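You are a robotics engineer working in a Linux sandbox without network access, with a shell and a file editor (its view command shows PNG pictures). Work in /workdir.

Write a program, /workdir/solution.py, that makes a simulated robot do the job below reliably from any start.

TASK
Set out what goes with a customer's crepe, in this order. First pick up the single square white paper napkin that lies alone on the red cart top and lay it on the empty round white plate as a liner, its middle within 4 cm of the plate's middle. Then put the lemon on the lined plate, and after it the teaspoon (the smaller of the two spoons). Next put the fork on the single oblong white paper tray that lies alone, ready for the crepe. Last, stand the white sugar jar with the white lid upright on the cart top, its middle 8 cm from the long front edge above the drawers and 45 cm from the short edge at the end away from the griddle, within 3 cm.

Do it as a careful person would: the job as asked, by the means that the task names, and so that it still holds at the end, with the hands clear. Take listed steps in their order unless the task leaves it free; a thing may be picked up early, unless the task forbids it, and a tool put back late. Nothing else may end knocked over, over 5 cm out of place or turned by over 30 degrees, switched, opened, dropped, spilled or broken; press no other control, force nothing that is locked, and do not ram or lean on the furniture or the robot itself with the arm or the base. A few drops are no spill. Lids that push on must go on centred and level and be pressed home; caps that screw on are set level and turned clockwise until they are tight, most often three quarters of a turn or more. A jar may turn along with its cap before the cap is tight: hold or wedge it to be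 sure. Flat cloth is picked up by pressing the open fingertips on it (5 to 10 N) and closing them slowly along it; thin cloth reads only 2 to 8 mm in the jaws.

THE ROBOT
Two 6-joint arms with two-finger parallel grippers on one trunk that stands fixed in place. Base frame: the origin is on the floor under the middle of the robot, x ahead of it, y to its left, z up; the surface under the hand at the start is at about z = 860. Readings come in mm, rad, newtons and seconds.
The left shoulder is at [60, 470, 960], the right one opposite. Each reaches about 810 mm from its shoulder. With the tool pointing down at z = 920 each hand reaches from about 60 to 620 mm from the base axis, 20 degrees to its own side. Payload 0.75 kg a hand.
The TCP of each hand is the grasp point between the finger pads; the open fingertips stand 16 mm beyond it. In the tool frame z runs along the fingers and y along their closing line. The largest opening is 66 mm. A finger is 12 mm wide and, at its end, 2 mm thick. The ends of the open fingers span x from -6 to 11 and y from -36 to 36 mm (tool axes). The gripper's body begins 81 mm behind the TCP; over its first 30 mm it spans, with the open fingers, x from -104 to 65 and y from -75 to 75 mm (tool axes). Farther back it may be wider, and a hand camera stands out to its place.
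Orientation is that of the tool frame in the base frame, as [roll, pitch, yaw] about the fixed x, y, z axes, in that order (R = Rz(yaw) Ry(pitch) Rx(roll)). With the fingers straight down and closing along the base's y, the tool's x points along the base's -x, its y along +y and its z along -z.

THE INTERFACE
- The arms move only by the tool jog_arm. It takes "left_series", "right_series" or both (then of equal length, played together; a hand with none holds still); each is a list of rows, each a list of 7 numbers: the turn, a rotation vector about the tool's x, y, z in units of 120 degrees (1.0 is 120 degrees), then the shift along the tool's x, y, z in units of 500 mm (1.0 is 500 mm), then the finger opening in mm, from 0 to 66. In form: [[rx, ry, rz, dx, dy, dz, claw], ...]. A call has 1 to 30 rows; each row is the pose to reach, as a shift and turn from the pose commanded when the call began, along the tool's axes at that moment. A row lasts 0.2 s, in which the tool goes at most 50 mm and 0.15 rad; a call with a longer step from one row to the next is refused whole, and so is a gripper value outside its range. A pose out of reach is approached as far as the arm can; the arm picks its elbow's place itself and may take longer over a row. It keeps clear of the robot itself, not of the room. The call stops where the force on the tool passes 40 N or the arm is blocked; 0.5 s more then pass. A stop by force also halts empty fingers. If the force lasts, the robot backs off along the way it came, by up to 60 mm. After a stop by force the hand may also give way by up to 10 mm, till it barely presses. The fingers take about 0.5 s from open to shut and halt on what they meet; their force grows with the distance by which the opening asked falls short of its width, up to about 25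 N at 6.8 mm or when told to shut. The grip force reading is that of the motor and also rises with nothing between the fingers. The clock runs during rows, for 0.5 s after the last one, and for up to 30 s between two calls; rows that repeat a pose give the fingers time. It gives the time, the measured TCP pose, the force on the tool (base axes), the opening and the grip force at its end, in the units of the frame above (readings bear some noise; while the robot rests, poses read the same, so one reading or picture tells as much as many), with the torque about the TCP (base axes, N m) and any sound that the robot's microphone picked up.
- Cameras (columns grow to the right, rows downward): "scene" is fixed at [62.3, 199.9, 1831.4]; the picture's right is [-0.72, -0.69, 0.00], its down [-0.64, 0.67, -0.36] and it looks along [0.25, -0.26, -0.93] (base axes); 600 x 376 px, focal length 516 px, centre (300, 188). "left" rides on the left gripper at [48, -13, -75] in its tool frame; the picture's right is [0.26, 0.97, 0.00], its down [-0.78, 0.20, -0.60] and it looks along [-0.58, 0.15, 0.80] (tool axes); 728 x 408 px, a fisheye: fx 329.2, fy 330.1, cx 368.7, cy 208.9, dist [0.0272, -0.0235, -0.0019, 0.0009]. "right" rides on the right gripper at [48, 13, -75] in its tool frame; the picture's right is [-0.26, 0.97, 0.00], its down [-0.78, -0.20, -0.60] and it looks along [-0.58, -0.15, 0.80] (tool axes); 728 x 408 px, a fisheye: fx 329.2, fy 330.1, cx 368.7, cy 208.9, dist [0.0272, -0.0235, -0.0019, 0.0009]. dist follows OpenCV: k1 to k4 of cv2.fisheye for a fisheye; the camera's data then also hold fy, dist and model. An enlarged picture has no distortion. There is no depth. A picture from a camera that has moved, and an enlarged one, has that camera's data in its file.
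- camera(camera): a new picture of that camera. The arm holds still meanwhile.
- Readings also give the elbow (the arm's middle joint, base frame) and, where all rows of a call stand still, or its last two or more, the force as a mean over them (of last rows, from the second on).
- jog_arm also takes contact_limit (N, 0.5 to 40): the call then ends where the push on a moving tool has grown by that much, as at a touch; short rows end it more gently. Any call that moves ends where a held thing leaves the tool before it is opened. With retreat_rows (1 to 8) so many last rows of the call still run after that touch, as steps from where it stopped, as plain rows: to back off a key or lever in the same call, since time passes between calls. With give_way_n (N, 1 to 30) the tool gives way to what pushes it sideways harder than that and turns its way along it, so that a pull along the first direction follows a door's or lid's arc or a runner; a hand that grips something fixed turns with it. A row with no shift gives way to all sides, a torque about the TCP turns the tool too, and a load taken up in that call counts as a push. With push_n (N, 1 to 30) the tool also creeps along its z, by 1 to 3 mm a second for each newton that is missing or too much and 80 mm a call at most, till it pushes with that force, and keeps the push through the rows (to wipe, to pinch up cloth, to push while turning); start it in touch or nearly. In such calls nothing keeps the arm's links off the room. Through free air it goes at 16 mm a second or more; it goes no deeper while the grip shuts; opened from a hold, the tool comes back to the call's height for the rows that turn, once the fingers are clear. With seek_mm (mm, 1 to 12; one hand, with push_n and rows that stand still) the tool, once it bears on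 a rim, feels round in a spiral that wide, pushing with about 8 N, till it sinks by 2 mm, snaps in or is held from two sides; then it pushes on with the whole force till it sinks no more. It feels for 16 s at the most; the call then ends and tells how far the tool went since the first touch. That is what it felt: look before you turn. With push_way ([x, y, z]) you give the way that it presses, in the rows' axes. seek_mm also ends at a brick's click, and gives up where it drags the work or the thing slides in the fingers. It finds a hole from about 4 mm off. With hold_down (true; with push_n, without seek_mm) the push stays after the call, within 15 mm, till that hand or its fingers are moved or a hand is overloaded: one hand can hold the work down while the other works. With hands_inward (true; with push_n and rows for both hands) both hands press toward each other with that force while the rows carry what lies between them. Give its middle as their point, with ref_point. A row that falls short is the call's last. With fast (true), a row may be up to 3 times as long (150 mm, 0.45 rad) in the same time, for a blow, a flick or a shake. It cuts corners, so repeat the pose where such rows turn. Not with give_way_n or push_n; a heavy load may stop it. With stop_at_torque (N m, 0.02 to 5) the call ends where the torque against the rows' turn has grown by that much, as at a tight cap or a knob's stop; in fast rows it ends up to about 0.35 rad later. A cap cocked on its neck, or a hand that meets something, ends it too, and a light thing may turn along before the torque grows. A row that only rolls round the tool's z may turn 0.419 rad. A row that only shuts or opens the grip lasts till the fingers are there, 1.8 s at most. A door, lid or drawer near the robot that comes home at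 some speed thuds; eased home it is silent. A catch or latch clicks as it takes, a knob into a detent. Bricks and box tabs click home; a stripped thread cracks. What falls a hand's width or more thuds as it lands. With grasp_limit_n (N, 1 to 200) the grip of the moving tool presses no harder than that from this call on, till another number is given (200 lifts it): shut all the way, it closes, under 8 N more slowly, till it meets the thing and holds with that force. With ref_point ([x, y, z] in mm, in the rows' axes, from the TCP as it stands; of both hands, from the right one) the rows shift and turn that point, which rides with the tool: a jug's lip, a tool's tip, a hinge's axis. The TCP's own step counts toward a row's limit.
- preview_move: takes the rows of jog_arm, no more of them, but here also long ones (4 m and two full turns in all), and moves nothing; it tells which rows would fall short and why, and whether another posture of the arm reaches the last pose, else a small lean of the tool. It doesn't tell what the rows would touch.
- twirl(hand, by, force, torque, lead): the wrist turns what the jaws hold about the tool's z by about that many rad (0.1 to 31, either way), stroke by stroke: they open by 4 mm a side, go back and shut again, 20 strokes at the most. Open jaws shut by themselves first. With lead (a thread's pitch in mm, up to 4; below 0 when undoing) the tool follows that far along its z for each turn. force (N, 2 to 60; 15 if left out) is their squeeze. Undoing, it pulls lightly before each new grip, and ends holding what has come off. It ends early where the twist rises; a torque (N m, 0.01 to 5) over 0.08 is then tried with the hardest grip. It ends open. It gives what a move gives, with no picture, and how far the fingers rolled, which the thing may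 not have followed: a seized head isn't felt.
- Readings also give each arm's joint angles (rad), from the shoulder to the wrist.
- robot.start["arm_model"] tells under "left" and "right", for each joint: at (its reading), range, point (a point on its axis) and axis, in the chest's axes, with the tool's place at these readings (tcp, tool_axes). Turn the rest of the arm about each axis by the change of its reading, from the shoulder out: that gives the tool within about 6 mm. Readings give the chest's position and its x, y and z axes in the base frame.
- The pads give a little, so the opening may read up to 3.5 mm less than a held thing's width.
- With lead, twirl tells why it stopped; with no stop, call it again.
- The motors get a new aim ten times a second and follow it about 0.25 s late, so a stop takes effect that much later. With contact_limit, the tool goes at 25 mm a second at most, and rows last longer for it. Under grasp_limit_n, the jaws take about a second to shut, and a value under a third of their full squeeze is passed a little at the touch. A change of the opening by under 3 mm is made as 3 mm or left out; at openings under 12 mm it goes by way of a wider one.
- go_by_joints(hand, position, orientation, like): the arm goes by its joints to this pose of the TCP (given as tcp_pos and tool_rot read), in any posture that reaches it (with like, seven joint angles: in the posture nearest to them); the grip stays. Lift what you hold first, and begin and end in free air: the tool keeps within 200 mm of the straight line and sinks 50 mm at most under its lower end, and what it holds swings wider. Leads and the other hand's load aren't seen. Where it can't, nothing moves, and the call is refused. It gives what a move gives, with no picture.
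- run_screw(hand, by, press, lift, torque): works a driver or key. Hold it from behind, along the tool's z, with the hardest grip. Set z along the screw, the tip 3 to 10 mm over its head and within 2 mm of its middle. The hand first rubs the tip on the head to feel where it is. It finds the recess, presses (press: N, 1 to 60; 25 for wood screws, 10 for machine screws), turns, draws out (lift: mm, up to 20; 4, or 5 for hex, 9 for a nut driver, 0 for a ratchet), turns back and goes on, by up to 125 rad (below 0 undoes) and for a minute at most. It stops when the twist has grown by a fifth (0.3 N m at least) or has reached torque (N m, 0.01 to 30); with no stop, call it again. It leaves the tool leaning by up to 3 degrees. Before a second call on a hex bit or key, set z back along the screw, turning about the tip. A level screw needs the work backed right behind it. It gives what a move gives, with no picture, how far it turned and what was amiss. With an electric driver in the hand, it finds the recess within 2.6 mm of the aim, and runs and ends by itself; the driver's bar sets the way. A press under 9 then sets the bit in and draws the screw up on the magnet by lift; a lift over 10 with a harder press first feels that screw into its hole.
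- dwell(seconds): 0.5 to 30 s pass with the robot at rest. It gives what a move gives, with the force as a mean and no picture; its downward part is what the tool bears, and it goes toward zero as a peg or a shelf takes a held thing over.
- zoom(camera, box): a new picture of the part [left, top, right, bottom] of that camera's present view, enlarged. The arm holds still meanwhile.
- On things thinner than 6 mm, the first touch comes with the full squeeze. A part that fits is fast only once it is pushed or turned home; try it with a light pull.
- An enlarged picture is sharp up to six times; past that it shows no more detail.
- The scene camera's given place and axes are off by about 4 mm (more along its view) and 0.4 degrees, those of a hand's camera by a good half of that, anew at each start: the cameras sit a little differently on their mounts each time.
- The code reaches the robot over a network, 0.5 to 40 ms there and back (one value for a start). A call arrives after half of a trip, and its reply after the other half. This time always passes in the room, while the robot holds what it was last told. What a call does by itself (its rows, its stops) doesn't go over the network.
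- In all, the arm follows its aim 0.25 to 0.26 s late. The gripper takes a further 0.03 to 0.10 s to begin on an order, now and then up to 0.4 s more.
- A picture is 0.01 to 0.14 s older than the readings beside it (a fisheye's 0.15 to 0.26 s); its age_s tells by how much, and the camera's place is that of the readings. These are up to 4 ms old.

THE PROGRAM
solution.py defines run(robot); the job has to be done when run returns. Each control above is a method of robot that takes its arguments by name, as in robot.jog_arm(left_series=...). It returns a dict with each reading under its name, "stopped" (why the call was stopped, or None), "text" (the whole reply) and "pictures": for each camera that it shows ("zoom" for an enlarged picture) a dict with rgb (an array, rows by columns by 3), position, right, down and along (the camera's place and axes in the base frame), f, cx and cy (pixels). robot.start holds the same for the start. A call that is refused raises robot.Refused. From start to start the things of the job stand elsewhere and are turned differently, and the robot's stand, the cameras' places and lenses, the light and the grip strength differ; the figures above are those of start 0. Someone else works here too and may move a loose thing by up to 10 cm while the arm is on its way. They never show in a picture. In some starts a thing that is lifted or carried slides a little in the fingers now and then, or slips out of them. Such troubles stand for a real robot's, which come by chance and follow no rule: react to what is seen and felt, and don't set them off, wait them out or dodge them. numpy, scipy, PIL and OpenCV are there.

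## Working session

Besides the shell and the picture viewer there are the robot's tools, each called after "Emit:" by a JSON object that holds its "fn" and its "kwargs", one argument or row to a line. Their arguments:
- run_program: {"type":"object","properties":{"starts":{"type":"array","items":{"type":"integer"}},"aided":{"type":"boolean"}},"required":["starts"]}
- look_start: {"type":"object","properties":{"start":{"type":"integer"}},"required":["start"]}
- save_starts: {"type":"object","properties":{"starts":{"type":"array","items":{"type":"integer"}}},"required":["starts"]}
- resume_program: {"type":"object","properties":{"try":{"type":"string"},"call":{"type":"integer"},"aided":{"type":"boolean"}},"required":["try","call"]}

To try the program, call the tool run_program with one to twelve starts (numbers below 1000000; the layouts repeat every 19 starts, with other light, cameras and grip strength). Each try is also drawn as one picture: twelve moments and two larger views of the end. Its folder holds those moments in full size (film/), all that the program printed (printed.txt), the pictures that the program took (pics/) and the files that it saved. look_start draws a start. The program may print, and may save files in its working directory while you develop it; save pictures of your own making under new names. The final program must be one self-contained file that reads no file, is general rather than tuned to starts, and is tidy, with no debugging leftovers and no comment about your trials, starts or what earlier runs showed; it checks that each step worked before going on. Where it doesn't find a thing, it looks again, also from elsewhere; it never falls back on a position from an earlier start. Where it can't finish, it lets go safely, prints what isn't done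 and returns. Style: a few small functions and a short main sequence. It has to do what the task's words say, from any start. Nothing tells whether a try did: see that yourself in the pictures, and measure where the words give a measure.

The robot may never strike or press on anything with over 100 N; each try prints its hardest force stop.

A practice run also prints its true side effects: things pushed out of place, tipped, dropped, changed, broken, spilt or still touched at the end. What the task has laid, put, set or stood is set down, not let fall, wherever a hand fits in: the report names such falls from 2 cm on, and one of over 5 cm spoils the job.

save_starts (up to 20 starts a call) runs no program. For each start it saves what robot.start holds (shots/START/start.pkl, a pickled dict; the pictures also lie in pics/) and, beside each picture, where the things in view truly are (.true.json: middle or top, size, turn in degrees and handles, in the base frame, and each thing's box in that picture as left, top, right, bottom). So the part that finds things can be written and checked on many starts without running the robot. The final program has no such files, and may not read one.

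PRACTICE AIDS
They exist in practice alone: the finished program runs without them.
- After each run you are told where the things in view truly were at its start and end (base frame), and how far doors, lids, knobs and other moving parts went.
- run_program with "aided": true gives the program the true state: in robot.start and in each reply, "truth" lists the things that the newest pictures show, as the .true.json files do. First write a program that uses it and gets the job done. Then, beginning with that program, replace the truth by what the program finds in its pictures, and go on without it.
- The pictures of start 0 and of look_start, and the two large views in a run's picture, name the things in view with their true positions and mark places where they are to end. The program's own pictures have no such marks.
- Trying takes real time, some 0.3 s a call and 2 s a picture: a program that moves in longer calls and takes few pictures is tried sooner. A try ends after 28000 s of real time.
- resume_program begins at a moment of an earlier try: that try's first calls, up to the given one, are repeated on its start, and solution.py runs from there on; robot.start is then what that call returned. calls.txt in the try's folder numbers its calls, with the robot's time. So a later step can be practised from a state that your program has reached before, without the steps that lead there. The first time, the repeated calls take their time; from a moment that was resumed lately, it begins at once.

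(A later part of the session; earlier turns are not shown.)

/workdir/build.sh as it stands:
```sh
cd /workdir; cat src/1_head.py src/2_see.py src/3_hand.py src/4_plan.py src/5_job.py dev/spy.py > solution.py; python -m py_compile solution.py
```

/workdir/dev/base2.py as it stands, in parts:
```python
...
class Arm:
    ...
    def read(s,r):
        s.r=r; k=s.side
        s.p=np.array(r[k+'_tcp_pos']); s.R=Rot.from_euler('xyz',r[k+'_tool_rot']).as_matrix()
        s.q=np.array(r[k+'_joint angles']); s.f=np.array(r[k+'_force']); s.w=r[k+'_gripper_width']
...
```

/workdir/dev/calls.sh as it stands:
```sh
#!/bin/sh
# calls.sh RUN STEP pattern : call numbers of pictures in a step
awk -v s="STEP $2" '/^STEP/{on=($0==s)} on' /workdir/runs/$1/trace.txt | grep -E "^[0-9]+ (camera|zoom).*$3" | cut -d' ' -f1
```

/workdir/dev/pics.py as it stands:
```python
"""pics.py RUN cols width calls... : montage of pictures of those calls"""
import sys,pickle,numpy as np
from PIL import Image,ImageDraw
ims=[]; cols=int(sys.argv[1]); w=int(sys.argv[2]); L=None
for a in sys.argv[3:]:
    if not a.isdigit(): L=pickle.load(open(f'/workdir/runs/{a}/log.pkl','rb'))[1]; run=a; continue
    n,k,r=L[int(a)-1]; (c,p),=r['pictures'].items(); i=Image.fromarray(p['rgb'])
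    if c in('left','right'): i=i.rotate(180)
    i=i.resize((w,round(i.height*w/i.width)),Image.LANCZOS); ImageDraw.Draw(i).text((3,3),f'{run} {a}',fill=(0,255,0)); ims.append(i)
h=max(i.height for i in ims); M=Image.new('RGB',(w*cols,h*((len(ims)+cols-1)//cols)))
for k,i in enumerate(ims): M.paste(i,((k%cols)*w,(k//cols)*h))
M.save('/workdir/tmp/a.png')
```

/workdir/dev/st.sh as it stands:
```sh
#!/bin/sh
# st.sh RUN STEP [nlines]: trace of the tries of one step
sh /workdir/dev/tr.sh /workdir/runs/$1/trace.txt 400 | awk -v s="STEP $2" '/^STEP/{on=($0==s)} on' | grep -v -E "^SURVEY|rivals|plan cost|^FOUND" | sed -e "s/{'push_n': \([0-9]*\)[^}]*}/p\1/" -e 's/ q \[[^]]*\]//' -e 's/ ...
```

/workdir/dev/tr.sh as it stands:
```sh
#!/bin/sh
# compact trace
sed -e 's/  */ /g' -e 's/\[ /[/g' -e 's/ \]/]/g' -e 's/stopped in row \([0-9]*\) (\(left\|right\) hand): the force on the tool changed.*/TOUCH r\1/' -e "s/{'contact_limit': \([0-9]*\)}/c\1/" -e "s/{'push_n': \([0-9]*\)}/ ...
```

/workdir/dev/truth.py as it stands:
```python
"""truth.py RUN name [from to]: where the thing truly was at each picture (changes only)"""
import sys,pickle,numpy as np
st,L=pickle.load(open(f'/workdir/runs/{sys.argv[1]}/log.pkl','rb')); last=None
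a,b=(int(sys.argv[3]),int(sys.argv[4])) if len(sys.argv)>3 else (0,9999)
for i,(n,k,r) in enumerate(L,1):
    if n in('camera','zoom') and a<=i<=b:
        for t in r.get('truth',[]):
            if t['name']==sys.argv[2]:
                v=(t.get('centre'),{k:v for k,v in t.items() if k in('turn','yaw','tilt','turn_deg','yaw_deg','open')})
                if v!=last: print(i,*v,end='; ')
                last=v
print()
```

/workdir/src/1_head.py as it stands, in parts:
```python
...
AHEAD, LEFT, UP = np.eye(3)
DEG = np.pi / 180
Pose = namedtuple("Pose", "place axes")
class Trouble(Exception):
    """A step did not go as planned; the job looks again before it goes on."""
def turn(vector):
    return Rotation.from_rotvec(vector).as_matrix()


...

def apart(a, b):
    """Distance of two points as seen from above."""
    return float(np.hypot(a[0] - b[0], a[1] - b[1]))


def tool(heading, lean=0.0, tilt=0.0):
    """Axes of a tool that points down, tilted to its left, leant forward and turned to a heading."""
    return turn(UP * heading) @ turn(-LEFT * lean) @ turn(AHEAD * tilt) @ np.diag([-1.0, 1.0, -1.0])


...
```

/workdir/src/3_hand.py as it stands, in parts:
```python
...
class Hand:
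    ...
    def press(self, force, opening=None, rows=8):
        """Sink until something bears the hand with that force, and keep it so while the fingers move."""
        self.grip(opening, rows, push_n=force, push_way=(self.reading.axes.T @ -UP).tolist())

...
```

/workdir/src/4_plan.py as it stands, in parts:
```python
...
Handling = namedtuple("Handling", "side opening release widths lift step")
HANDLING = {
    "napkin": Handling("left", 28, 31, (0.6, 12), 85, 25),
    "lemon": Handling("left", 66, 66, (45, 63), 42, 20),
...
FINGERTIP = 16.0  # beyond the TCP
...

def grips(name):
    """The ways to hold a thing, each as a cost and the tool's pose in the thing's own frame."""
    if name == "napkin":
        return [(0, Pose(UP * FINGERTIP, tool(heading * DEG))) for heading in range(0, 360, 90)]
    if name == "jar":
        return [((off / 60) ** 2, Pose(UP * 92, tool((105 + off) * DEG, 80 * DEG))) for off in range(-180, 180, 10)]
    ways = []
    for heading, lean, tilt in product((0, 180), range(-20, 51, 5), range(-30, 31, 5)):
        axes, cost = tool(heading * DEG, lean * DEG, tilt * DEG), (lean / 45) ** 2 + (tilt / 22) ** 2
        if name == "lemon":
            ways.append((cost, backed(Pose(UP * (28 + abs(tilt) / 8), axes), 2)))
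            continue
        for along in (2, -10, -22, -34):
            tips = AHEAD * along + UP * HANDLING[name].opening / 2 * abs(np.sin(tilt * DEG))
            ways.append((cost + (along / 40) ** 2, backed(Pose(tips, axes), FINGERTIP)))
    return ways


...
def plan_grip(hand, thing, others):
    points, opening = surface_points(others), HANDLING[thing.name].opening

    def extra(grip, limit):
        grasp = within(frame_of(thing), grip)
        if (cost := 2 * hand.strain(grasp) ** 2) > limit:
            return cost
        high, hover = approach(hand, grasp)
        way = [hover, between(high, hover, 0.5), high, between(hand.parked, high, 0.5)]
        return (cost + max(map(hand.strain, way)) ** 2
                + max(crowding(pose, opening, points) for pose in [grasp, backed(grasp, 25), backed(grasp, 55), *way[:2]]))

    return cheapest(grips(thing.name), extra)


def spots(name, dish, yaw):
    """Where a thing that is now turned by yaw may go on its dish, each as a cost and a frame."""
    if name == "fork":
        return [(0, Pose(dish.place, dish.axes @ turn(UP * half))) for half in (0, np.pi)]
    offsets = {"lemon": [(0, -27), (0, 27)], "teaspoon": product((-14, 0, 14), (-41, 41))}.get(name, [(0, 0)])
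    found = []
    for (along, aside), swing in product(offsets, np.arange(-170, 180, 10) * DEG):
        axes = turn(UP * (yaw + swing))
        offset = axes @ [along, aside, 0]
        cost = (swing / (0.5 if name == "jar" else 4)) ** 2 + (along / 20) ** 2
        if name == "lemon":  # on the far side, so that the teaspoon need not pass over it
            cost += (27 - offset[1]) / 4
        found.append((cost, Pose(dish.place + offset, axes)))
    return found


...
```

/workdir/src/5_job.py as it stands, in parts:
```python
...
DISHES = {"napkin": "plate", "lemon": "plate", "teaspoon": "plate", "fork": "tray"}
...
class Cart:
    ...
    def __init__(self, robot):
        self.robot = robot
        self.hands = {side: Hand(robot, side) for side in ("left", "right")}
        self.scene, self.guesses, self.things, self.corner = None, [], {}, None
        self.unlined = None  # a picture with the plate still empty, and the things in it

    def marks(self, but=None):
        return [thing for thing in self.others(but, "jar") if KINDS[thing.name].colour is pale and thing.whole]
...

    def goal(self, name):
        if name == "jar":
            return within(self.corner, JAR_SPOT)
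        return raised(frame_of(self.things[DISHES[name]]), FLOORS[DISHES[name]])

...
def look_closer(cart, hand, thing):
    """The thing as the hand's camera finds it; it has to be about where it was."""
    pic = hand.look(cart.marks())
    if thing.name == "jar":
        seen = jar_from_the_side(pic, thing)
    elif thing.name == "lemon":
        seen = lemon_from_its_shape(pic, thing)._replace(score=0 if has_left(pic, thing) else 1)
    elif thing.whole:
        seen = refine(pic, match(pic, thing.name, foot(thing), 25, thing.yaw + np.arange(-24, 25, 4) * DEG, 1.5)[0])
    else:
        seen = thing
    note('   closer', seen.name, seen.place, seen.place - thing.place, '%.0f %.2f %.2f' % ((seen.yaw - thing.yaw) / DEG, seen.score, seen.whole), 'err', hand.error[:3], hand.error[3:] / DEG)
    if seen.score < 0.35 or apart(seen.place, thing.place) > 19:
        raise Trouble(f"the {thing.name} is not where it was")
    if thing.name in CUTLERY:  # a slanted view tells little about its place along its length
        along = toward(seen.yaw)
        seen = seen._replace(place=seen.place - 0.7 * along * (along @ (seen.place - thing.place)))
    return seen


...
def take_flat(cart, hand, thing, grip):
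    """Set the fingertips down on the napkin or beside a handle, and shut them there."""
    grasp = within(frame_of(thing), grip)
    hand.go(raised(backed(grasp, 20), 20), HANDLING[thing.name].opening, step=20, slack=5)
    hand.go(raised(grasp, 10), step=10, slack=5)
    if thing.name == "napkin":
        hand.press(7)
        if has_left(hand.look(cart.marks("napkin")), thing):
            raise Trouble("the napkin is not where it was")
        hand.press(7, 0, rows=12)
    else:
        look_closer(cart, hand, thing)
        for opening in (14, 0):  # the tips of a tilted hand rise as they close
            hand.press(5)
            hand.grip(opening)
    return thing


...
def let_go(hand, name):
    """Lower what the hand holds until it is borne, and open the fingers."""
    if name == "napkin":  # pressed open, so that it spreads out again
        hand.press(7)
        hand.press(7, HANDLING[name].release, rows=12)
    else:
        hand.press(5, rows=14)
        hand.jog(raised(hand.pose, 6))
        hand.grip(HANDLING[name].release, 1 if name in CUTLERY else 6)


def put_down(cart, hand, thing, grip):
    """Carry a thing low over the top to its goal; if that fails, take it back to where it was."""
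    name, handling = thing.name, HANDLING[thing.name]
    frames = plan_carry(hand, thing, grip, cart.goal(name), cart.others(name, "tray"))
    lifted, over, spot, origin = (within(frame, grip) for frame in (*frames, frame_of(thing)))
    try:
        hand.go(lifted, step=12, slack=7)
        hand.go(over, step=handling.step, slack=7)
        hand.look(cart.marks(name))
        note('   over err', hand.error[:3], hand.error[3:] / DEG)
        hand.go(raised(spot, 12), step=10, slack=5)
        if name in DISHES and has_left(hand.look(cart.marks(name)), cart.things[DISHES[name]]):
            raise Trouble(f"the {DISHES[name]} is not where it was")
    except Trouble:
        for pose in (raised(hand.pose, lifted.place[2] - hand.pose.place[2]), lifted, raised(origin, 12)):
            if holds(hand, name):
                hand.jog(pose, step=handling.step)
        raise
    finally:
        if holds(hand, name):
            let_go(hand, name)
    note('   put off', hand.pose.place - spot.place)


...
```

View /workdir/tmp/a.png

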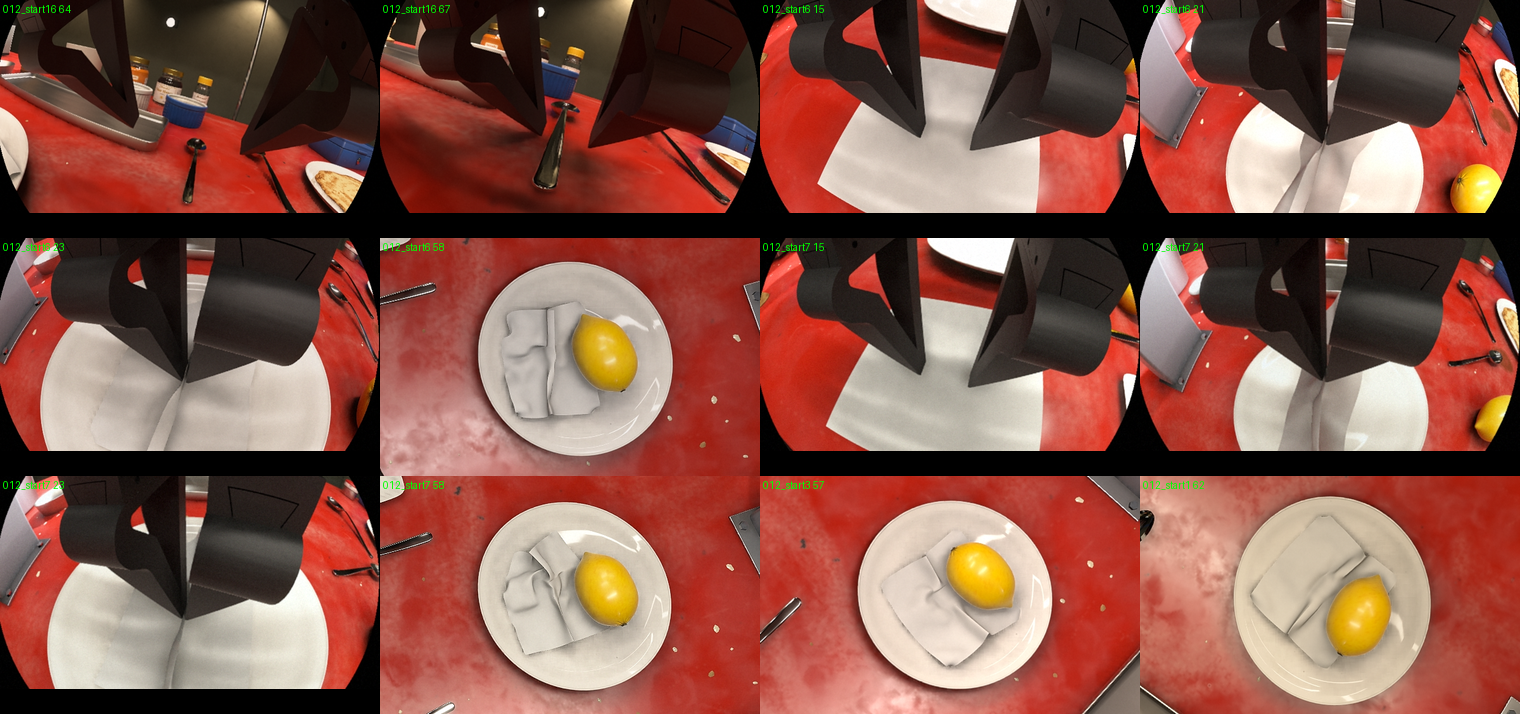

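```bash
cd /workdir && for s in 6 7 3; do sh dev/st.sh 012_start$s napkin | grep -A5 -B2 "bare plate" | grep -v bare; done; python - <<'EOF'
import pickle
for s in (6,7,3,1,2,16):
    st,L=pickle.load(open(f'/workdir/runs/012_start{s}/log.pkl','rb')); out=[];last=None
    for i,(n,k,r) in enumerate(L,1):
        for t in r.get('truth',[]) if n in('camera','zoom') and i>18 else []:
            if t['name']=='paper napkin':
                v=[round(x) for x in t['centre']],{k:v for k,v in t.items() if k not in('name','centre','corners','box','size','kind')}
                if v!=last: out.append((i,*v[0],*v[1].values()))
                last=v
    print(s,out[:7])
EOF
```

```text
 over err [-2.1 11. -2.8] [-0.4 2.8 2.9]
22 46.3 l [477.9 304.9 895.1] F [1.8 -0.7 5.5] w 1.7 21.4 
24 48.9 l [479.5 304.7 883.] F [4.4 -2.2 13.5] w 1.7 21.2 p7 
25 52.0 l [480.4 305.1 883.1] F [6.8 -3. 11.4] w 30.2 0.1 p7 
 put off [5.2 -0.3 1.1]
26 53.5 l [473.5 307.9 894.3] F [0.6 -1.2 -9.7] w 31.5 0.0 
27 54.9 l [476.1 306.6 952.6] F [1.2 -1.1 -8.2] w 31.5 0.0 
 over err [-2.5 -5.5 0.5] [-0.8 -1.4 -0.6]
22 42.4 l [480.7 263.1 896.9] F [4.6 -1.7 5.9] w 1.7 32.9 
24 44.9 l [482.7 262.1 883.2] F [10.1 -4.3 15.1] w 1.7 33.1 p7 
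25 48.0 l [482.1 259.9 883.2] F [5.2 -3.9 13.7] w 30.7 0.0 p7 
 put off [4. -2.7 1.2]
26 49.5 l [475.4 263.8 891.9] F [-3.2 1.3 -8.] w 31.4 0.1 
27 51.1 l [477.5 262.9 949.1] F [-0.9 -0.5 -10.] w 31.4 0.1 
 over err [4.5 7.7 -2.1] [1.8 0.2 -3.1]
22 43.3 l [477.1 310.5 892.7] F [2.6 -0.7 5.4] w 1.6 33.0 
24 45.8 l [479. 309.8 883.5] F [2.5 -0.5 9.5] w 1.6 33.3 p7 
25 49.5 l [480.1 311.2 883.4] F [8.9 -2.3 15.9] w 31.2 0.0 p7 
 put off [2.6 2.1 1.4]
26 51.5 l [474.2 312.4 894.7] F [-1.5 1. -7.4] w 31.6 0.1 
27 53.0 l [475.8 311. 951.7] F [1.7 -0.8 -8.3] w 31.6 0.1 
6 [(21, 476, 306, 929, 960.0, [[421.0, 341.0, 903.0], [418.0, 295.0, 902.0], [528.0, 261.0, 919.0], [537.0, 322.0, 899.0]], 0.43), (23, 481, 309, 873, 896.0, [[427.0, 361.0, 866.0], [417.0, 273.0, 866.0], [532.0, 258.0, 866.0], [544.0, 347.0, 866.0]], 0.76), (30, 480, 310, 871, 888.0, [[438.0, 370.0, 866.0], [418.0, 268.0, 871.0], [527.0, 254.0, 866.0], [539.0, 345.0, 866.0]], 0.85), (57, 477, 285, 877, 900.0, [[427.0, 336.0, 868.0], [419.0, 256.0, 876.0], [517.0, 236.0, 874.0], [533.0, 317.0, 866.0]], 0.72), (79, 477, 285, 874, 901.0, [[427.0, 336.0, 872.0], [419.0, 256.0, 875.0], [517.0, 235.0, 874.0], [533.0, 317.0, 866.0]], 0.71), (87, 471, 289, 872, 887.0, [[429.0, 347.0, 866.0], [418.0, 259.0, 873.0], [502.0, 234.0, 872.0], [529.0, 313.0, 866.0]], 0.68)]
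7 [(21, 479, 263, 930, 962.0, [[419.0, 294.0, 910.0], [419.0, 245.0, 903.0], [537.0, 229.0, 909.0], [540.0, 291.0, 910.0]], 0.45), (23, 481, 260, 875, 900.0, [[424.0, 309.0, 871.0], [417.0, 222.0, 866.0], [536.0, 208.0, 871.0], [544.0, 300.0, 871.0]], 0.76), (30, 479, 258, 871, 890.0, [[428.0, 316.0, 872.0], [418.0, 220.0, 866.0], [530.0, 201.0, 871.0], [545.0, 295.0, 866.0]], 0.83), (57, 470, 239, 875, 901.0, [[409.0, 272.0, 868.0], [418.0, 221.0, 867.0], [522.0, 187.0, 874.0], [524.0, 284.0, 866.0]], 0.67), (78, 471, 239, 874, 897.0, [[411.0, 271.0, 866.0], [418.0, 221.0, 869.0], [522.0, 186.0, 875.0], [524.0, 285.0, 866.0]], 0.68), (86, 468, 241, 873, 895.0, [[413.0, 277.0, 866.0], [417.0, 223.0, 869.0], [516.0, 185.0, 874.0], [525.0, 281.0, 866.0]], 0.67)]
3 [(21, 484, 312, 930, 960.0, [[428.0, 351.0, 912.0], [422.0, 295.0, 903.0], [541.0, 281.0, 904.0], [545.0, 328.0, 906.0]], 0.43), (23, 481, 312, 872, 892.0, [[426.0, 360.0, 866.0], [420.0, 268.0, 866.0], [536.0, 264.0, 866.0], [540.0, 352.0, 866.0]], 0.81), (30, 479, 308, 871, 891.0, [[436.0, 368.0, 866.0], [418.0, 265.0, 872.0], [527.0, 254.0, 869.0], [536.0, 345.0, 866.0]], 0.85), (56, 482, 306, 871, 890.0, [[436.0, 364.0, 866.0], [420.0, 264.0, 871.0], [527.0, 254.0, 870.0], [539.0, 342.0, 866.0]], 0.86), (76, 482, 306, 870, 885.0, [[436.0, 364.0, 866.0], [421.0, 264.0, 871.0], [527.0, 254.0, 869.0], [539.0, 342.0, 866.0]], 0.86), (84, 482, 307, 870, 884.0, [[435.0, 363.0, 866.0], [421.0, 267.0, 870.0], [527.0, 254.0, 870.0], [539.0, 342.0, 866.0]], 0.83)]
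1 [(21, 482, 262, 933, 969.0, [[424.0, 300.0, 923.0], [417.0, 244.0, 912.0], [535.0, 224.0, 904.0], [541.0, 281.0, 905.0]], 0.49), (23, 482, 260, 874, 899.0, [[426.0, 308.0, 866.0], [416.0, 225.0, 866.0], [533.0, 209.0, 866.0], [543.0, 299.0, 866.0]], 0.77), (30, 481, 258, 870, 886.0, [[432.0, 317.0, 866.0], [418.0, 222.0, 869.0], [526.0, 198.0, 872.0], [542.0, 298.0, 866.0]], 0.88), (61, 478, 249, 870, 886.0, [[425.0, 306.0, 868.0], [420.0, 212.0, 872.0], [526.0, 191.0, 874.0], [537.0, 293.0, 866.0]], 0.87), (82, 478, 249, 870, 886.0, [[425.0, 306.0, 867.0], [419.0, 212.0, 872.0], [526.0, 193.0, 873.0], [537.0, 292.0, 866.0]], 0.86), (90, 477, 249, 870, 883.0, [[427.0, 305.0, 866.0], [417.0, 218.0, 871.0], [521.0, 189.0, 873.0], [539.0, 288.0, 866.0]], 0.85)]
2 [(21, 482, 258, 926, 959.0, [[428.0, 293.0, 907.0], [420.0, 239.0, 904.0], [536.0, 228.0, 895.0], [539.0, 267.0, 894.0]], 0.38), (23, 483, 258, 874, 894.0, [[429.0, 308.0, 866.0], [420.0, 218.0, 866.0], [534.0, 212.0, 866.0], [545.0, 295.0, 866.0]], 0.76), (30, 481, 260, 871, 886.0, [[430.0, 319.0, 872.0], [417.0, 218.0, 871.0], [530.0, 200.0, 872.0], [543.0, 298.0, 866.0]], 0.86), (61, 490, 257, 871, 886.0, [[449.0, 320.0, 877.0], [423.0, 219.0, 868.0], [534.0, 194.0, 874.0], [545.0, 295.0, 866.0]], 0.84), (89, 490, 257, 871, 885.0, [[449.0, 320.0, 877.0], [422.0, 221.0, 869.0], [534.0, 191.0, 875.0], [547.0, 295.0, 865.0]], 0.85)]
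16 [(21, 481, 259, 931, 964.0, [[423.0, 299.0, 917.0], [419.0, 230.0, 913.0], [539.0, 227.0, 907.0], [540.0, 281.0, 903.0]], 0.48), (23, 482, 258, 874, 899.0, [[425.0, 307.0, 867.0], [419.0, 219.0, 866.0], [538.0, 216.0, 866.0], [544.0, 297.0, 866.0]], 0.76), (30, 481, 254, 871, 891.0, [[432.0, 316.0, 866.0], [422.0, 216.0, 867.0], [531.0, 194.0, 874.0], [545.0, 292.0, 866.0]], 0.87), (58, 488, 242, 871, 891.0, [[444.0, 301.0, 882.0], [427.0, 210.0, 867.0], [534.0, 179.0, 880.0], [549.0, 285.0, 866.0]], 0.83)]
```

```bash
cd /workdir && for s in 1 2 3 6 7; do grep -E "put off|grasp off" runs/012_start$s/trace.txt | awk '{gsub(/[\[\]]/,""); printf "%s%s ", substr($1,1,1), $NF}'; echo; done
cat > dev/sub.py <<'EOF'
def sub(p,*pairs):
    p='/workdir/src/'+p; s=open(p).read()
    for a,b in pairs:
        assert s.count(a)==1,(p,s.count(a),a)
        s=s.replace(a,b)
    open(p,'w').write(s)
EOF
python - <<'EOF'
import sys; sys.path.insert(0,'/workdir/dev')
from sub import sub
sub('1_head.py',('''def apart(a, b):''','''def squared(yaw):
    """The nearest quarter turn."""
    return round(yaw / (90 * DEG)) * 90 * DEG


def apart(a, b):'''))
sub('4_plan.py',
('def grips(name):','def grips(name, yaw):'),
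('''    if name == "napkin":
        return [(0, Pose(UP * FINGERTIP, tool(heading * DEG))) for heading in range(0, 360, 90)]''','''    if name == "napkin":  # its crease is to run across the lemon, so that no finger shoves it along
        return [(0, Pose(UP * FINGERTIP, tool(-90 * DEG - squared(yaw))))]'''),
('grips(thing.name), extra','grips(thing.name, thing.yaw), extra'),
('''    if name == "fork":
        return [(0, Pose(dish.place, dish.axes''','''    if name == "napkin":
        return [(0, Pose(dish.place, turn(UP * squared(yaw))))]
    if name == "fork":
        return [(0, Pose(dish.place, dish.axes'''),
('Handling("left", 28, 31,','Handling("left", 28, 32,'),
)
sub('5_job.py',
('''        self.unlined = None  # a picture with the plate still empty, and the things in it
''','''        self.unlined = None  # a picture with the plate still empty, and the things in it
        self.doubted = []  # things that a hand's camera did not find at their place
'''),
('''    def goal(self, name):''','''    def doubt(self, name):
        """Give up a try as a thing seems to have moved, unless that has proved wrong at this very place."""
        thing = self.things[name]
        if not any(old.name == name and apart(old.place, thing.place) < 4 for old in self.doubted):
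            self.doubted.append(thing)
            raise Trouble(f"the {name} is not where it was")

    def goal(self, name):'''),
('''    if seen.score < 0.35 or apart(seen.place, thing.place) > 19:
        raise Trouble(f"the {thing.name} is not where it was")
''','''    sight = (thing.place - pic["position"]) / np.linalg.norm(thing.place - pic["position"])
    if seen.score < 0.35 or np.linalg.norm(np.cross(seen.place - thing.place, sight)) > 17:
        cart.doubt(thing.name)
        return thing
'''),
('''            raise Trouble("the napkin is not where it was")''','''            cart.doubt("napkin")'''),
('''            raise Trouble(f"the {DISHES[name]} is not where it was")''','''            cart.doubt(DISHES[name])'''),
('hand.press(5, rows=14)','hand.press(4, rows=14)'),
)
EOF
sh build.sh; sh dev/st.sh 012_start2 jar | grep -E "closer|TROU|STEP" | cut -c1-70;  python dev/truth.py 012_start2 "sugar jar"; python dev/truth.py 012_start1 fork
```

```text
g1.4 p1.1 g-2. p-2.2 g6. p8.6 g2.1 p3.5 g0.7 p3.2 
g1.7 p1.7 g-1.5 p-1.3 g3.5 p6.5 g1.3 p3.4 g-3.9 p-0.5 
g1.6 p1.4 g-3.8 p-5.9 g3.9 p6. g0.8 p2.6 g-1. p0. 
g0.5 p1.1 g-0.3 p1.4 g4.3 p7.9 g-1.9 p-1. g-0.1 p-1.7 
g0.9 p1.2 g-0.2 p-0.1 g1.4 p5.6 g-0.5 p0.9 g-0.3 p-3.1 
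STEP jar
 closer jar [448.5 -91.3 1006.] [-1.5 -0.3 0.] 0 0.71 0.72 err [1.7 8.
 closer jar [447.5 -91.5 1006.] [-1. -0.2 0.] 0 1.07 0.72 err [2. 8.5 
 closer jar [447. -91.5 1006.] [-0.5 -0.1 0.] 0 1.21 0.72 err [2.1 8.4
STEP jar
 closer jar [289.2 -104.7 1006.] [-6.8 -4.2 0.] 0 0.25 0.33 err [3.7 1
TROUBLE the jar is not where it was
7 [450.0, -100.0, 928.0] {'yaw': -90.0, 'tilt': 0}; 135 [287.0, -147.0, 953.0] {'yaw': -90.0, 'tilt': 2}; 144 [290.0, -145.0, 928.0] {'yaw': -91.0, 'tilt': 0}; 
7 [370.0, 50.0, 871.0] {'yaw': -90.0, 'tilt': 0}; 101 [376.0, -16.0, 871.0] {'yaw': -89.0, 'tilt': 0}; 124 [270.0, 55.0, 924.0] {'yaw': -89.0, 'tilt': 1}; 127 [271.0, 54.0, 881.0] {'yaw': -89.0, 'tilt': 1}; 135 [272.0, 53.0, 874.0] {'yaw': -89.0, 'tilt': 3}; 
```

Emit:
{"fn": "run_program", "kwargs": {
  "starts": [16,11,12,13,14,18],
  "aided": true
}}

```text
start 16: the program ran to its end; ended at 239 s after 146 calls; force stops 0; side effects: none; picture: runs/013_start16/film.png
truly, at the start (base frame, mm): paper napkin middle [290.0, 280.0, 860.0], its own corners [[227.0, 338.0, 860.0], [232.0, 217.0, 860.0], [353.0, 222.0, 860.0], [348.0, 343.0, 860.0]], 100% lying open; side plate middle [480.0, 260.0, 870.0], turned -90.0 degrees; lemon middle [447.0, 47.0, 888.0], turned 132.0 degrees; teaspoon middle [664.0, 69.0, 867.0], turned -3.0 degrees; fork middle [370.0, 50.0, 871.0], turned -90.0 degrees; paper tray middle [270.0, 50.0, 864.0], turned 0.0 degrees; sugar jar middle [450.0, -100.0, 928.0], turned -90.0 degrees; cart front strip top [320.0, 540.0, 860.0], turned -90.0 degrees; white sugar lid middle [450.0, -100.0, 994.0], turned -90.0 degrees; crepe griddle plug middle [510.0, 543.0, 978.0], turned 180.0 degrees; steel ladle tray middle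 [715.0, 297.0, 868.0], turned -89.0 degrees; crepe middle [620.0, -250.0, 866.0], its own corners [[534.0, -164.0, 866.0], [533.0, -337.0, 866.0], [707.0, -337.0, 866.0], [695.0, -149.0, 866.0]], 100% lying open; crepe platter middle [620.0, -250.0, 869.0], turned -90.0 degrees
truly, at the end (base frame, mm): paper napkin middle [482.0, 262.0, 871.0], its own corners [[439.0, 320.0, 866.0], [429.0, 217.0, 866.0], [519.0, 198.0, 866.0], [537.0, 308.0, 887.0]], 83% lying open; side plate middle [480.0, 260.0, 870.0], turned -90.0 degrees; lemon middle [482.0, 289.0, 895.0], turned 177.0 degrees; teaspoon middle [496.0, 230.0, 876.0], turned 47.0 degrees; fork middle [268.0, 52.0, 874.0], turned -89.0 degrees; paper tray middle [270.0, 51.0, 864.0], turned 0.0 degrees; sugar jar middle [275.0, -155.0, 928.0], turned -90.0 degrees; cart front strip top [320.0, 540.0, 860.0], turned -90.0 degrees; white sugar lid middle [275.0, -155.0, 994.0], turned -90.0 degrees

start 11: the program ran to its end; ended at 244 s after 147 calls; force stops 0; side effects: none; picture: runs/013_start11/film.png
truly, at the start (base frame, mm): paper napkin middle [290.0, 280.0, 860.0], its own corners [[227.0, 338.0, 860.0], [232.0, 217.0, 860.0], [353.0, 222.0, 860.0], [348.0, 343.0, 860.0]], 100% lying open; side plate middle [480.0, 260.0, 870.0], turned -90.0 degrees; lemon middle [441.0, 38.0, 888.0], turned -115.0 degrees; teaspoon middle [553.0, 77.0, 867.0], turned 117.0 degrees; fork middle [370.0, 50.0, 871.0], turned -90.0 degrees; paper tray middle [270.0, 50.0, 864.0], turned 0.0 degrees; sugar jar middle [450.0, -100.0, 928.0], turned -90.0 degrees; cart front strip top [320.0, 540.0, 860.0], turned -90.0 degrees; white sugar lid middle [450.0, -100.0, 994.0],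 turned -90.0 degrees; crepe griddle plug middle [510.0, 543.0, 978.0], turned -180.0 degrees; crepe middle [620.0, -250.0, 866.0], its own corners [[534.0, -164.0, 866.0], [533.0, -337.0, 866.0], [707.0, -337.0, 866.0], [695.0, -149.0, 866.0]], 100% lying open; crepe platter middle [620.0, -250.0, 869.0], turned -90.0 degrees
truly, at the end (base frame, mm): paper napkin middle [476.0, 258.0, 870.0], its own corners [[424.0, 314.0, 877.0], [431.0, 199.0, 872.0], [522.0, 200.0, 866.0], [527.0, 314.0, 872.0]], 85% lying open; side plate middle [480.0, 260.0, 870.0], turned -90.0 degrees; lemon middle [483.0, 287.0, 895.0], turned -176.0 degrees; teaspoon middle [468.0, 220.0, 877.0], turned 167.0 degrees; fork middle [267.0, 47.0, 874.0], turned -89.0 degrees; paper tray middle [270.0, 51.0, 864.0], turned 0.0 degrees; sugar jar middle [284.0, -143.0, 928.0], turned -89.0 degrees; cart front strip top [320.0, 540.0, 860.0], turned -90.0 degrees; white sugar lid middle [284.0, -143.0, 994.0], turned -89.0 degrees

start 12: the program ran to its end; ended at 264 s after 158 calls; force stops 0; side effects: none; picture: runs/013_start12/film.png
truly, at the start (base frame, mm): paper napkin middle [290.0, 280.0, 860.0], its own corners [[227.0, 338.0, 860.0], [232.0, 217.0, 860.0], [353.0, 222.0, 860.0], [348.0, 343.0, 860.0]], 100% lying open; side plate middle [480.0, 260.0, 870.0], turned -90.0 degrees; lemon middle [439.0, 86.0, 888.0], turned 4.0 degrees; teaspoon middle [560.0, 88.0, 867.0], turned -37.0 degrees; fork middle [370.0, 50.0, 871.0], turned -90.0 degrees; paper tray middle [270.0, 50.0, 864.0], turned 0.0 degrees; sugar jar middle [450.0, -100.0, 928.0], turned -90.0 degrees; cart front strip top [320.0, 540.0, 860.0], turned -90.0 degrees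; white sugar lid middle [450.0, -100.0, 994.0], turned -90.0 degrees; crepe griddle plug middle [510.0, 543.0, 978.0], turned 180.0 degrees; crepe middle [620.0, -250.0, 866.0], its own corners [[534.0, -164.0, 866.0], [533.0, -337.0, 866.0], [707.0, -337.0, 866.0], [695.0, -149.0, 866.0]], 100% lying open; crepe platter middle [620.0, -250.0, 869.0], turned -90.0 degrees
truly, at the end (base frame, mm): paper napkin middle [479.0, 230.0, 872.0], its own corners [[415.0, 266.0, 879.0], [465.0, 169.0, 878.0], [548.0, 202.0, 877.0], [488.0, 292.0, 866.0]], 79% lying open; side plate middle [480.0, 260.0, 870.0], turned -90.0 degrees; lemon middle [482.0, 286.0, 895.0], turned 2.0 degrees; teaspoon middle [481.0, 223.0, 876.0], turned 12.0 degrees; fork middle [269.0, 51.0, 874.0], turned -89.0 degrees; paper tray middle [270.0, 50.0, 864.0], turned 0.0 degrees; sugar jar middle [278.0, -151.0, 928.0], turned -90.0 degrees; cart front strip top [320.0, 540.0, 860.0], turned -90.0 degrees; white sugar lid middle [278.0, -151.0, 994.0], turned -90.0 degrees
the teaspoon is not where it was

start 13: the program ran to its end; ended at 280 s after 173 calls; force stops 0; side effects: none; picture: runs/013_start13/film.png
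truly, at the start (base frame, mm): paper napkin middle [290.0, 280.0, 860.0], its own corners [[227.0, 338.0, 860.0], [232.0, 217.0, 860.0], [353.0, 222.0, 860.0], [348.0, 343.0, 860.0]], 100% lying open; side plate middle [480.0, 260.0, 870.0], turned -90.0 degrees; lemon middle [434.0, 4.0, 888.0], turned 79.0 degrees; teaspoon middle [565.0, 77.0, 867.0], turned 112.0 degrees; fork middle [370.0, 50.0, 871.0], turned -90.0 degrees; paper tray middle [270.0, 50.0, 864.0], turned 0.0 degrees; sugar jar middle [450.0, -100.0, 928.0], turned -90.0 degrees; cart front strip top [320.0, 540.0, 860.0], turned -90.0 degrees; white sugar lid middle [450.0, -100.0, 994.0], turned -90.0 degrees; crepe griddle plug middle [510.0, 543.0, 978.0], turned 180.0 degrees; crepe middle [620.0, -250.0, 866.0], its own corners [[534.0, -164.0, 866.0], [533.0, -337.0, 866.0], [707.0, -337.0, 866.0], [695.0, -149.0, 866.0]], 100% lying open; crepe platter middle [620.0, -250.0, 869.0], turned -90.0 degrees
truly, at the end (base frame, mm): paper napkin middle [478.0, 265.0, 870.0], its own corners [[428.0, 314.0, 871.0], [441.0, 202.0, 868.0], [521.0, 204.0, 869.0], [526.0, 315.0, 869.0]], 81% lying open; side plate middle [480.0, 260.0, 870.0], turned -90.0 degrees; lemon middle [489.0, 290.0, 895.0], turned 169.0 degrees; teaspoon middle [469.0, 219.0, 877.0], turned 176.0 degrees; fork middle [269.0, 53.0, 874.0], turned -87.0 degrees; paper tray middle [270.0, 50.0, 864.0], turned 0.0 degrees; sugar jar middle [283.0, -141.0, 928.0], turned -89.0 degrees; cart front strip top [320.0, 540.0, 860.0], turned -90.0 degrees; white sugar lid middle [283.0, -141.0, 994.0], turned -89.0 degrees
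the fingers do not hold the napkin

start 14: the program ran to its end; ended at 251 s after 154 calls; force stops 0; side effects: none; picture: runs/013_start14/film.png
truly, at the start (base frame, mm): paper napkin middle [340.0, 330.0, 860.0], its own corners [[278.0, 388.0, 860.0], [282.0, 267.0, 860.0], [403.0, 272.0, 860.0], [398.0, 392.0, 860.0]], 100% lying open; side plate middle [530.0, 310.0, 870.0], turned -90.0 degrees; lemon middle [489.0, 60.0, 888.0], turned 177.0 degrees; teaspoon middle [586.0, 137.0, 867.0], turned 15.0 degrees; fork middle [420.0, 100.0, 871.0], turned -90.0 degrees; paper tray middle [320.0, 100.0, 864.0], turned 0.0 degrees; sugar jar middle [500.0, -50.0, 928.0], turned -90.0 degrees; cart front strip top [370.0, 590.0, 860.0], turned -90.0 degrees; white sugar lid middle [500.0, -50.0, 994.0], turned -90.0 degrees; crepe griddle plug middle [560.0, 593.0, 978.0], turned 180.0 degrees
truly, at the end (base frame, mm): paper napkin middle [530.0, 324.0, 871.0], its own corners [[486.0, 366.0, 875.0], [497.0, 261.0, 886.0], [556.0, 267.0, 866.0], [547.0, 378.0, 872.0]], 66% lying open; side plate middle [530.0, 310.0, 870.0], turned -90.0 degrees; lemon middle [541.0, 332.0, 895.0], turned 177.0 degrees; teaspoon middle [545.0, 273.0, 876.0], turned 22.0 degrees; fork middle [316.0, 100.0, 874.0], turned -90.0 degrees; paper tray middle [320.0, 101.0, 864.0], turned 0.0 degrees; sugar jar middle [330.0, -101.0, 928.0], turned -90.0 degrees; cart front strip top [370.0, 590.0, 860.0], turned -90.0 degrees; white sugar lid middle [330.0, -101.0, 994.0], turned -90.0 degrees

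start 18: the program ran to its end; ended at 330 s after 176 calls; force stops 0; side effects: none; picture: runs/013_start18/film.png
truly, at the start (base frame, mm): paper napkin middle [290.0, 330.0, 860.0], its own corners [[227.0, 388.0, 860.0], [232.0, 267.0, 860.0], [353.0, 272.0, 860.0], [348.0, 393.0, 860.0]], 100% lying open; side plate middle [480.0, 310.0, 870.0], turned -90.0 degrees; lemon middle [448.0, 133.0, 888.0], turned 39.0 degrees; teaspoon middle [584.0, 73.0, 867.0], turned 170.0 degrees; fork middle [370.0, 100.0, 871.0], turned -90.0 degrees; paper tray middle [270.0, 100.0, 864.0], turned 0.0 degrees; sugar jar middle [450.0, -50.0, 928.0], turned -90.0 degrees; cart front strip top [320.0, 590.0, 860.0], turned -90.0 degrees; white sugar lid middle [450.0, -50.0, 994.0], turned -90.0 degrees; crepe griddle plug middle [510.0, 593.0, 978.0], turned -180.0 degrees; crepe middle [620.0, -200.0, 866.0], its own corners [[534.0, -114.0, 866.0], [533.0, -287.0, 866.0], [707.0, -287.0, 866.0], [695.0, -99.0, 866.0]], 100% lying open; crepe platter middle [620.0, -200.0, 869.0], turned -90.0 degrees
truly, at the end (base frame, mm): paper napkin middle [443.0, 293.0, 875.0], its own corners [[400.0, 342.0, 875.0], [404.0, 233.0, 880.0], [502.0, 248.0, 869.0], [488.0, 334.0, 867.0]], 77% lying open; side plate middle [480.0, 310.0, 870.0], turned -90.0 degrees; lemon middle [481.0, 338.0, 895.0], turned -1.0 degrees; teaspoon middle [485.0, 275.0, 876.0], turned -173.0 degrees; fork middle [370.0, 100.0, 871.0], turned -90.0 degrees; paper tray middle [270.0, 100.0, 864.0], turned 0.0 degrees; sugar jar middle [450.0, -50.0, 928.0], turned -90.0 degrees; cart front strip top [320.0, 590.0, 860.0], turned -90.0 degrees
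the teaspoon is not where it was
the left hand does not get to its place
the teaspoon is not where it was
the left hand does not get to its place
the teaspoon does not get to its place; not done: teaspoon, fork, jar
```

```bash
cd /workdir && cat > dev/nap.py <<'EOF'
"""nap.py RUNPREFIX: napkin offset from plate and % open at each scene picture"""
import pickle,sys,glob,numpy as np
for run in sorted(glob.glob(f'/workdir/runs/{sys.argv[1]}_*')):
    st,L=pickle.load(open(run+'/log.pkl','rb')); out=[];last=None
    for i,(n,k,r) in enumerate(L,1):
        if n=='camera' and k['camera']=='scene' and i>8:
            T={t['name']:t for t in r['truth']}
            if 'paper napkin' in T:
                t=T['paper napkin']; d=np.array(t['centre'])-T['side plate']['centre']; o=[v for v in t.values() if isinstance(v,float) and v<=1.0][-1]
                v='%.0f,%.0f %.0f%%'%(d[0],d[1],o*100)
                if v!=last: out.append(f'{i}: {v}')
                last=v
    print(run.split('/')[-1],' | '.join(out))
EOF
python dev/nap.py 013; python dev/truth.py 013_start18 teaspoon; sh dev/st.sh 013_start18 teaspoon | sed -e 's/ err \[.*//' | head -48; grep -E "^SURVEY|AROUND" runs/012_start2/trace.txt | tail -3 | cut -c1-200
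```

```text
013_start11 31: -11,2 88% | 59: -3,-2 86% | 89: -4,-2 85%
013_start12 30: -5,3 84% | 58: 0,-29 77% | 101: -1,-30 79%
013_start13 22: -200,21 92% | 45: -7,7 81% | 76: -2,5 80% | 105: -2,5 81%
013_start14 31: -12,4 70% | 61: 0,14 67% | 90: 0,14 66%
013_start16 30: -7,0 84% | 57: 3,1 83% | 87: 2,2 83%
013_start18 30: -7,2 86% | 61: -37,-18 77% | 90: -37,-17 77%
7 [584.0, 73.0, 867.0] {'yaw': 170.0, 'tilt': 0}; 79 [484.0, 269.0, 923.0] {'yaw': -172.0, 'tilt': 1}; 82 [483.0, 270.0, 880.0] {'yaw': -171.0, 'tilt': 2}; 90 [485.0, 275.0, 876.0] {'yaw': -173.0, 'tilt': 20}; 
STEP teaspoon
64 111.9 l [381.3 203.2 1058.7] F [-9.6 8.5 -5.2] w 65.9 0.0 
 high
66 114.1 l [529.3 88.2 964.] F [-12.5 12.5 -1.2] w 65.9 0.0 
 closer teaspoon [585.5 70. 868.] [3. -1.5 0.] 0 0.74 0.00
68 115.8 l [565.8 76.1 909.8] F [-19.8 17.3 -0.4] w 28.5 0.2 
69 117.1 l [574.1 75.1 884.] F [-19.6 16.9 0.6] w 28.5 0.0 
 closer teaspoon [583.3 70.4 868.] [0. 0. 0.] 0 0.74 0.00
71 119.5 l [577.2 73. 878.5] F [2.8 -4.8 10.6] w 28.9 1.4 p5 
72 120.6 l [578.4 75.1 878.4] F [-3.2 2.1 8.3] w 14.4 2.1 
73 123.0 l [578.4 75.1 878.4] F [-7.6 5.8 10.1] w 14.4 2.2 p5 
74 124.1 l [578.7 75. 878.6] F [-15.4 14.3 5.6] w 4.4 32.6 
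 grasp off [2.8 -3. 4.7]
75 126.1 l [572.8 79.6 895.] F [-7.2 4.8 -7.4] w 4.8 33.1 
76 127.4 l [575.3 77.4 923.8] F [13.8 -11.9 -3.6] w 4.8 33.1 
77 130.3 l [479.1 269. 936.7] F [14.3 -10.1 -1.5] w 4.8 32.9 
78 131.2 l [477.2 270.6 933.7] F [10.8 -7.5 0.5] w 4.8 32.8 
 over
80 133.0 l [477.3 269.8 903.6] F [1.8 -0.8 5.7] w 4.8 32.9 
81 134.1 l [476.5 271.5 890.9] F [-3.4 3. 2.2] w 4.8 32.9 
 bare plate 0.000
83 137.8 l [478.6 270.9 887.3] F [-3.3 2.5 8.9] w 4.8 33.0 p4 
84 138.7 l [477.9 271.4 887.6] F [-2.8 3.3 1.3] w 4.8 32.8 
85 140.2 l [478. 271.3 887.8] F [-3.1 2.5 -1.3] w 21.8 0.1 
 put off [1.4 -0.1 7.9]
86 141.7 l [463.9 271.4 902.9] F [1.2 0.6 -9.6] w 21.8 0.1 
87 143.2 l [436.5 267.1 956.1] F [1.1 -0.4 -8.7] w 21.8 0.0 
88 144.5 l [426. 271. 1063.9] F [-3. 0.8 -9.5] w 21.8 0.0 
89 147.8 l [41.5 239.6 1118.8] F [1.4 8.8 -10.4] w 65.9 0.1 
STEP teaspoon
93 162.2 l [480.7 458.3 1057.2] F [-17.7 -1.1 -9.5] w 65.9 0.1 
 high
95 164.2 l [626.6 464.3 974.2] F [-24. 0.6 -3.7] w 65.9 0.2 
 closer teaspoon [657.5 474.5 868.] [0.5 22.5 0.] 1 0.45 0.00
TROUBLE the teaspoon is not where it was
97 165.9 l [624.6 464.6 1002.1] F [-18.1 -0.2 -9.5] w 65.9 0.0 
98 167.5 l [612.5 464.9 1045.5] F [-2.5 -0.2 -8.6] w 65.9 0.1 
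99 169.0 l [483.8 467.9 1069.] F [15.7 -0.7 1.6] w 65.9 0.2 
100 174.3 l [34.9 239.3 1115.7] F [1.8 8.5 -10.6] w 65.9 0.1 
STEP teaspoon
104 188.4 l [480.7 460.3 1055.5] F [-18.8 -0.8 -9.2] w 65.9 0.1 
 high
106 190.4 l [628.1 461.7 975.8] F [-23.7 0. -4.2] w 65.9 0.0 
 closer teaspoon [658.5 476. 868.] [1.5 24. 0.] 0 0.47 0.22
108 192.2 l [648.7 461.2 921.8] F [-16.9 0.3 0.9] w 28.1 0.1 
109 193.7 l [657.4 459. 890.3] F [-2.1 -0.1 4.4] w 28.1 0.0 
 closer teaspoon [658.5 458. 868.] [1.5 6. 0.] -4 0.31 0.05
111 196.2 l [658.9 459.2 879.5] F [-5.3 0.7 9.5] w 28.9 1.3 p5 
AROUND plate 482,275,0 0.48; lemon 492,298,5 0.68; teasp 484,234,183 0.51; table 688,-22,-2 0.54; fork 266,76,271 0.42;
AROUND teasp 762,346,88 0.47; fork 718,-162,123 0.48;
AROUND plate 600,-221,0 0.39; platt 612,-234,0 0.77; jar 288,-126,0 0.59; teasp 679,341,193 0.48; table 619,313,202 0.42; fork 750,252,87 0.48;
```

```bash
cd /workdir && for r in 013_start12 013_start18; do python - $r <<'EOF'
import pickle,sys
st,L=pickle.load(open(f'/workdir/runs/{sys.argv[1]}/log.pkl','rb'))
for i,(n,k,r) in enumerate(L,1):
    if n=='camera' and 28<i<63:
        T={t['name']:t for t in r['truth']}
        if 'paper napkin' in T and 'lemon' in T: print(i,k['camera'][0],T['paper napkin']['centre'],T['paper napkin'].get('top'),'lemon',T['lemon']['centre'],end='\n')
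EOF
done; sh dev/st.sh 013_start18 lemon | tail -13 | head -11; grep -E "rivals" runs/013_start18/trace.txt | sed -n 3,6p; python dev/pics.py 3 480 013_start12 $(sh dev/calls.sh 013_start12 lemon left | tail -2) $(sh dev/calls.sh 013_start12 lemon box | head -1)  013_start18 $(sh dev/calls.sh 013_start18 lemon left | tail -1) 91 92
```

```text
30 s [475.0, 263.0, 870.0] None lemon [439.0, 86.0, 888.0]
32 l [475.0, 263.0, 870.0] None lemon [439.0, 86.0, 888.0]
34 l [475.0, 263.0, 870.0] None lemon [439.0, 86.0, 888.0]
36 l [475.0, 263.0, 870.0] None lemon [439.0, 86.0, 888.0]
39 l [475.0, 263.0, 870.0] None lemon [439.0, 86.0, 888.0]
46 l [475.0, 263.0, 870.0] None lemon [479.0, 282.0, 933.0]
50 l [475.0, 263.0, 870.0] None lemon [479.0, 288.0, 905.0]
58 s [480.0, 231.0, 873.0] None lemon [482.0, 286.0, 895.0]
62 l [480.0, 231.0, 873.0] None lemon [482.0, 286.0, 895.0]
30 s [473.0, 312.0, 871.0] None lemon [448.0, 133.0, 888.0]
32 l [473.0, 312.0, 871.0] None lemon [448.0, 133.0, 888.0]
34 l [473.0, 312.0, 871.0] None lemon [448.0, 133.0, 888.0]
39 l [473.0, 312.0, 871.0] None lemon [448.0, 133.0, 888.0]
42 l [473.0, 312.0, 871.0] None lemon [448.0, 133.0, 888.0]
50 l [473.0, 312.0, 871.0] None lemon [480.0, 337.0, 934.0]
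53 l [473.0, 312.0, 871.0] None lemon [481.0, 338.0, 912.0]
61 s [443.0, 292.0, 876.0] None lemon [481.0, 338.0, 895.0]
49 83.5 l [479.8 337.1 934.9] F [18.6 -6. -1.1] w 51.1 31.8 
 over err [-2.6 -4.4 -0.8] [1.6 0. 1.4]
51 84.8 l [481.3 338.4 918.2] F [9.7 -1.9 2.4] w 51.1 31.5 
52 85.9 l [480.8 337.5 912.2] F [-8.5 3.5 -0.8] w 51.1 31.9 
 bare plate 0.000
54 89.5 l [483.9 336.2 895.] F [4.4 -1.6 7.2] w 51.1 31.8 p4 
55 90.4 l [481. 337.3 895.] F [-7.6 2.6 -0.4] w 51.1 31.4 
56 93.6 l [481. 337.1 895.2] F [-5.5 1.3 -1.2] w 65.9 0.0 
 put off [0.1 -0.1 -0.8]
57 95.1 l [478.5 337.5 915.] F [0.2 1.2 -9.5] w 65.9 0.0 
58 96.4 l [478.4 337.4 974.6] F [-0.6 0.9 -8.9] w 65.9 0.1 
   rivals [477.5 306.  866. ] tea 0.46 0.31; tab 0.28 0.16; for 0.29 0.00;
   rivals [657.5 453.  860. ] tea 0.54 0.27; tab 0.50 0.17; for 0.53 0.19;
   rivals [477.5 306.  866. ] tea 0.45 0.30; tab 0.27 0.16; for 0.29 0.00;
   rivals [657.5 453.  860. ] tea 0.54 0.27; tab 0.50 0.17; for 0.53 0.19;
```

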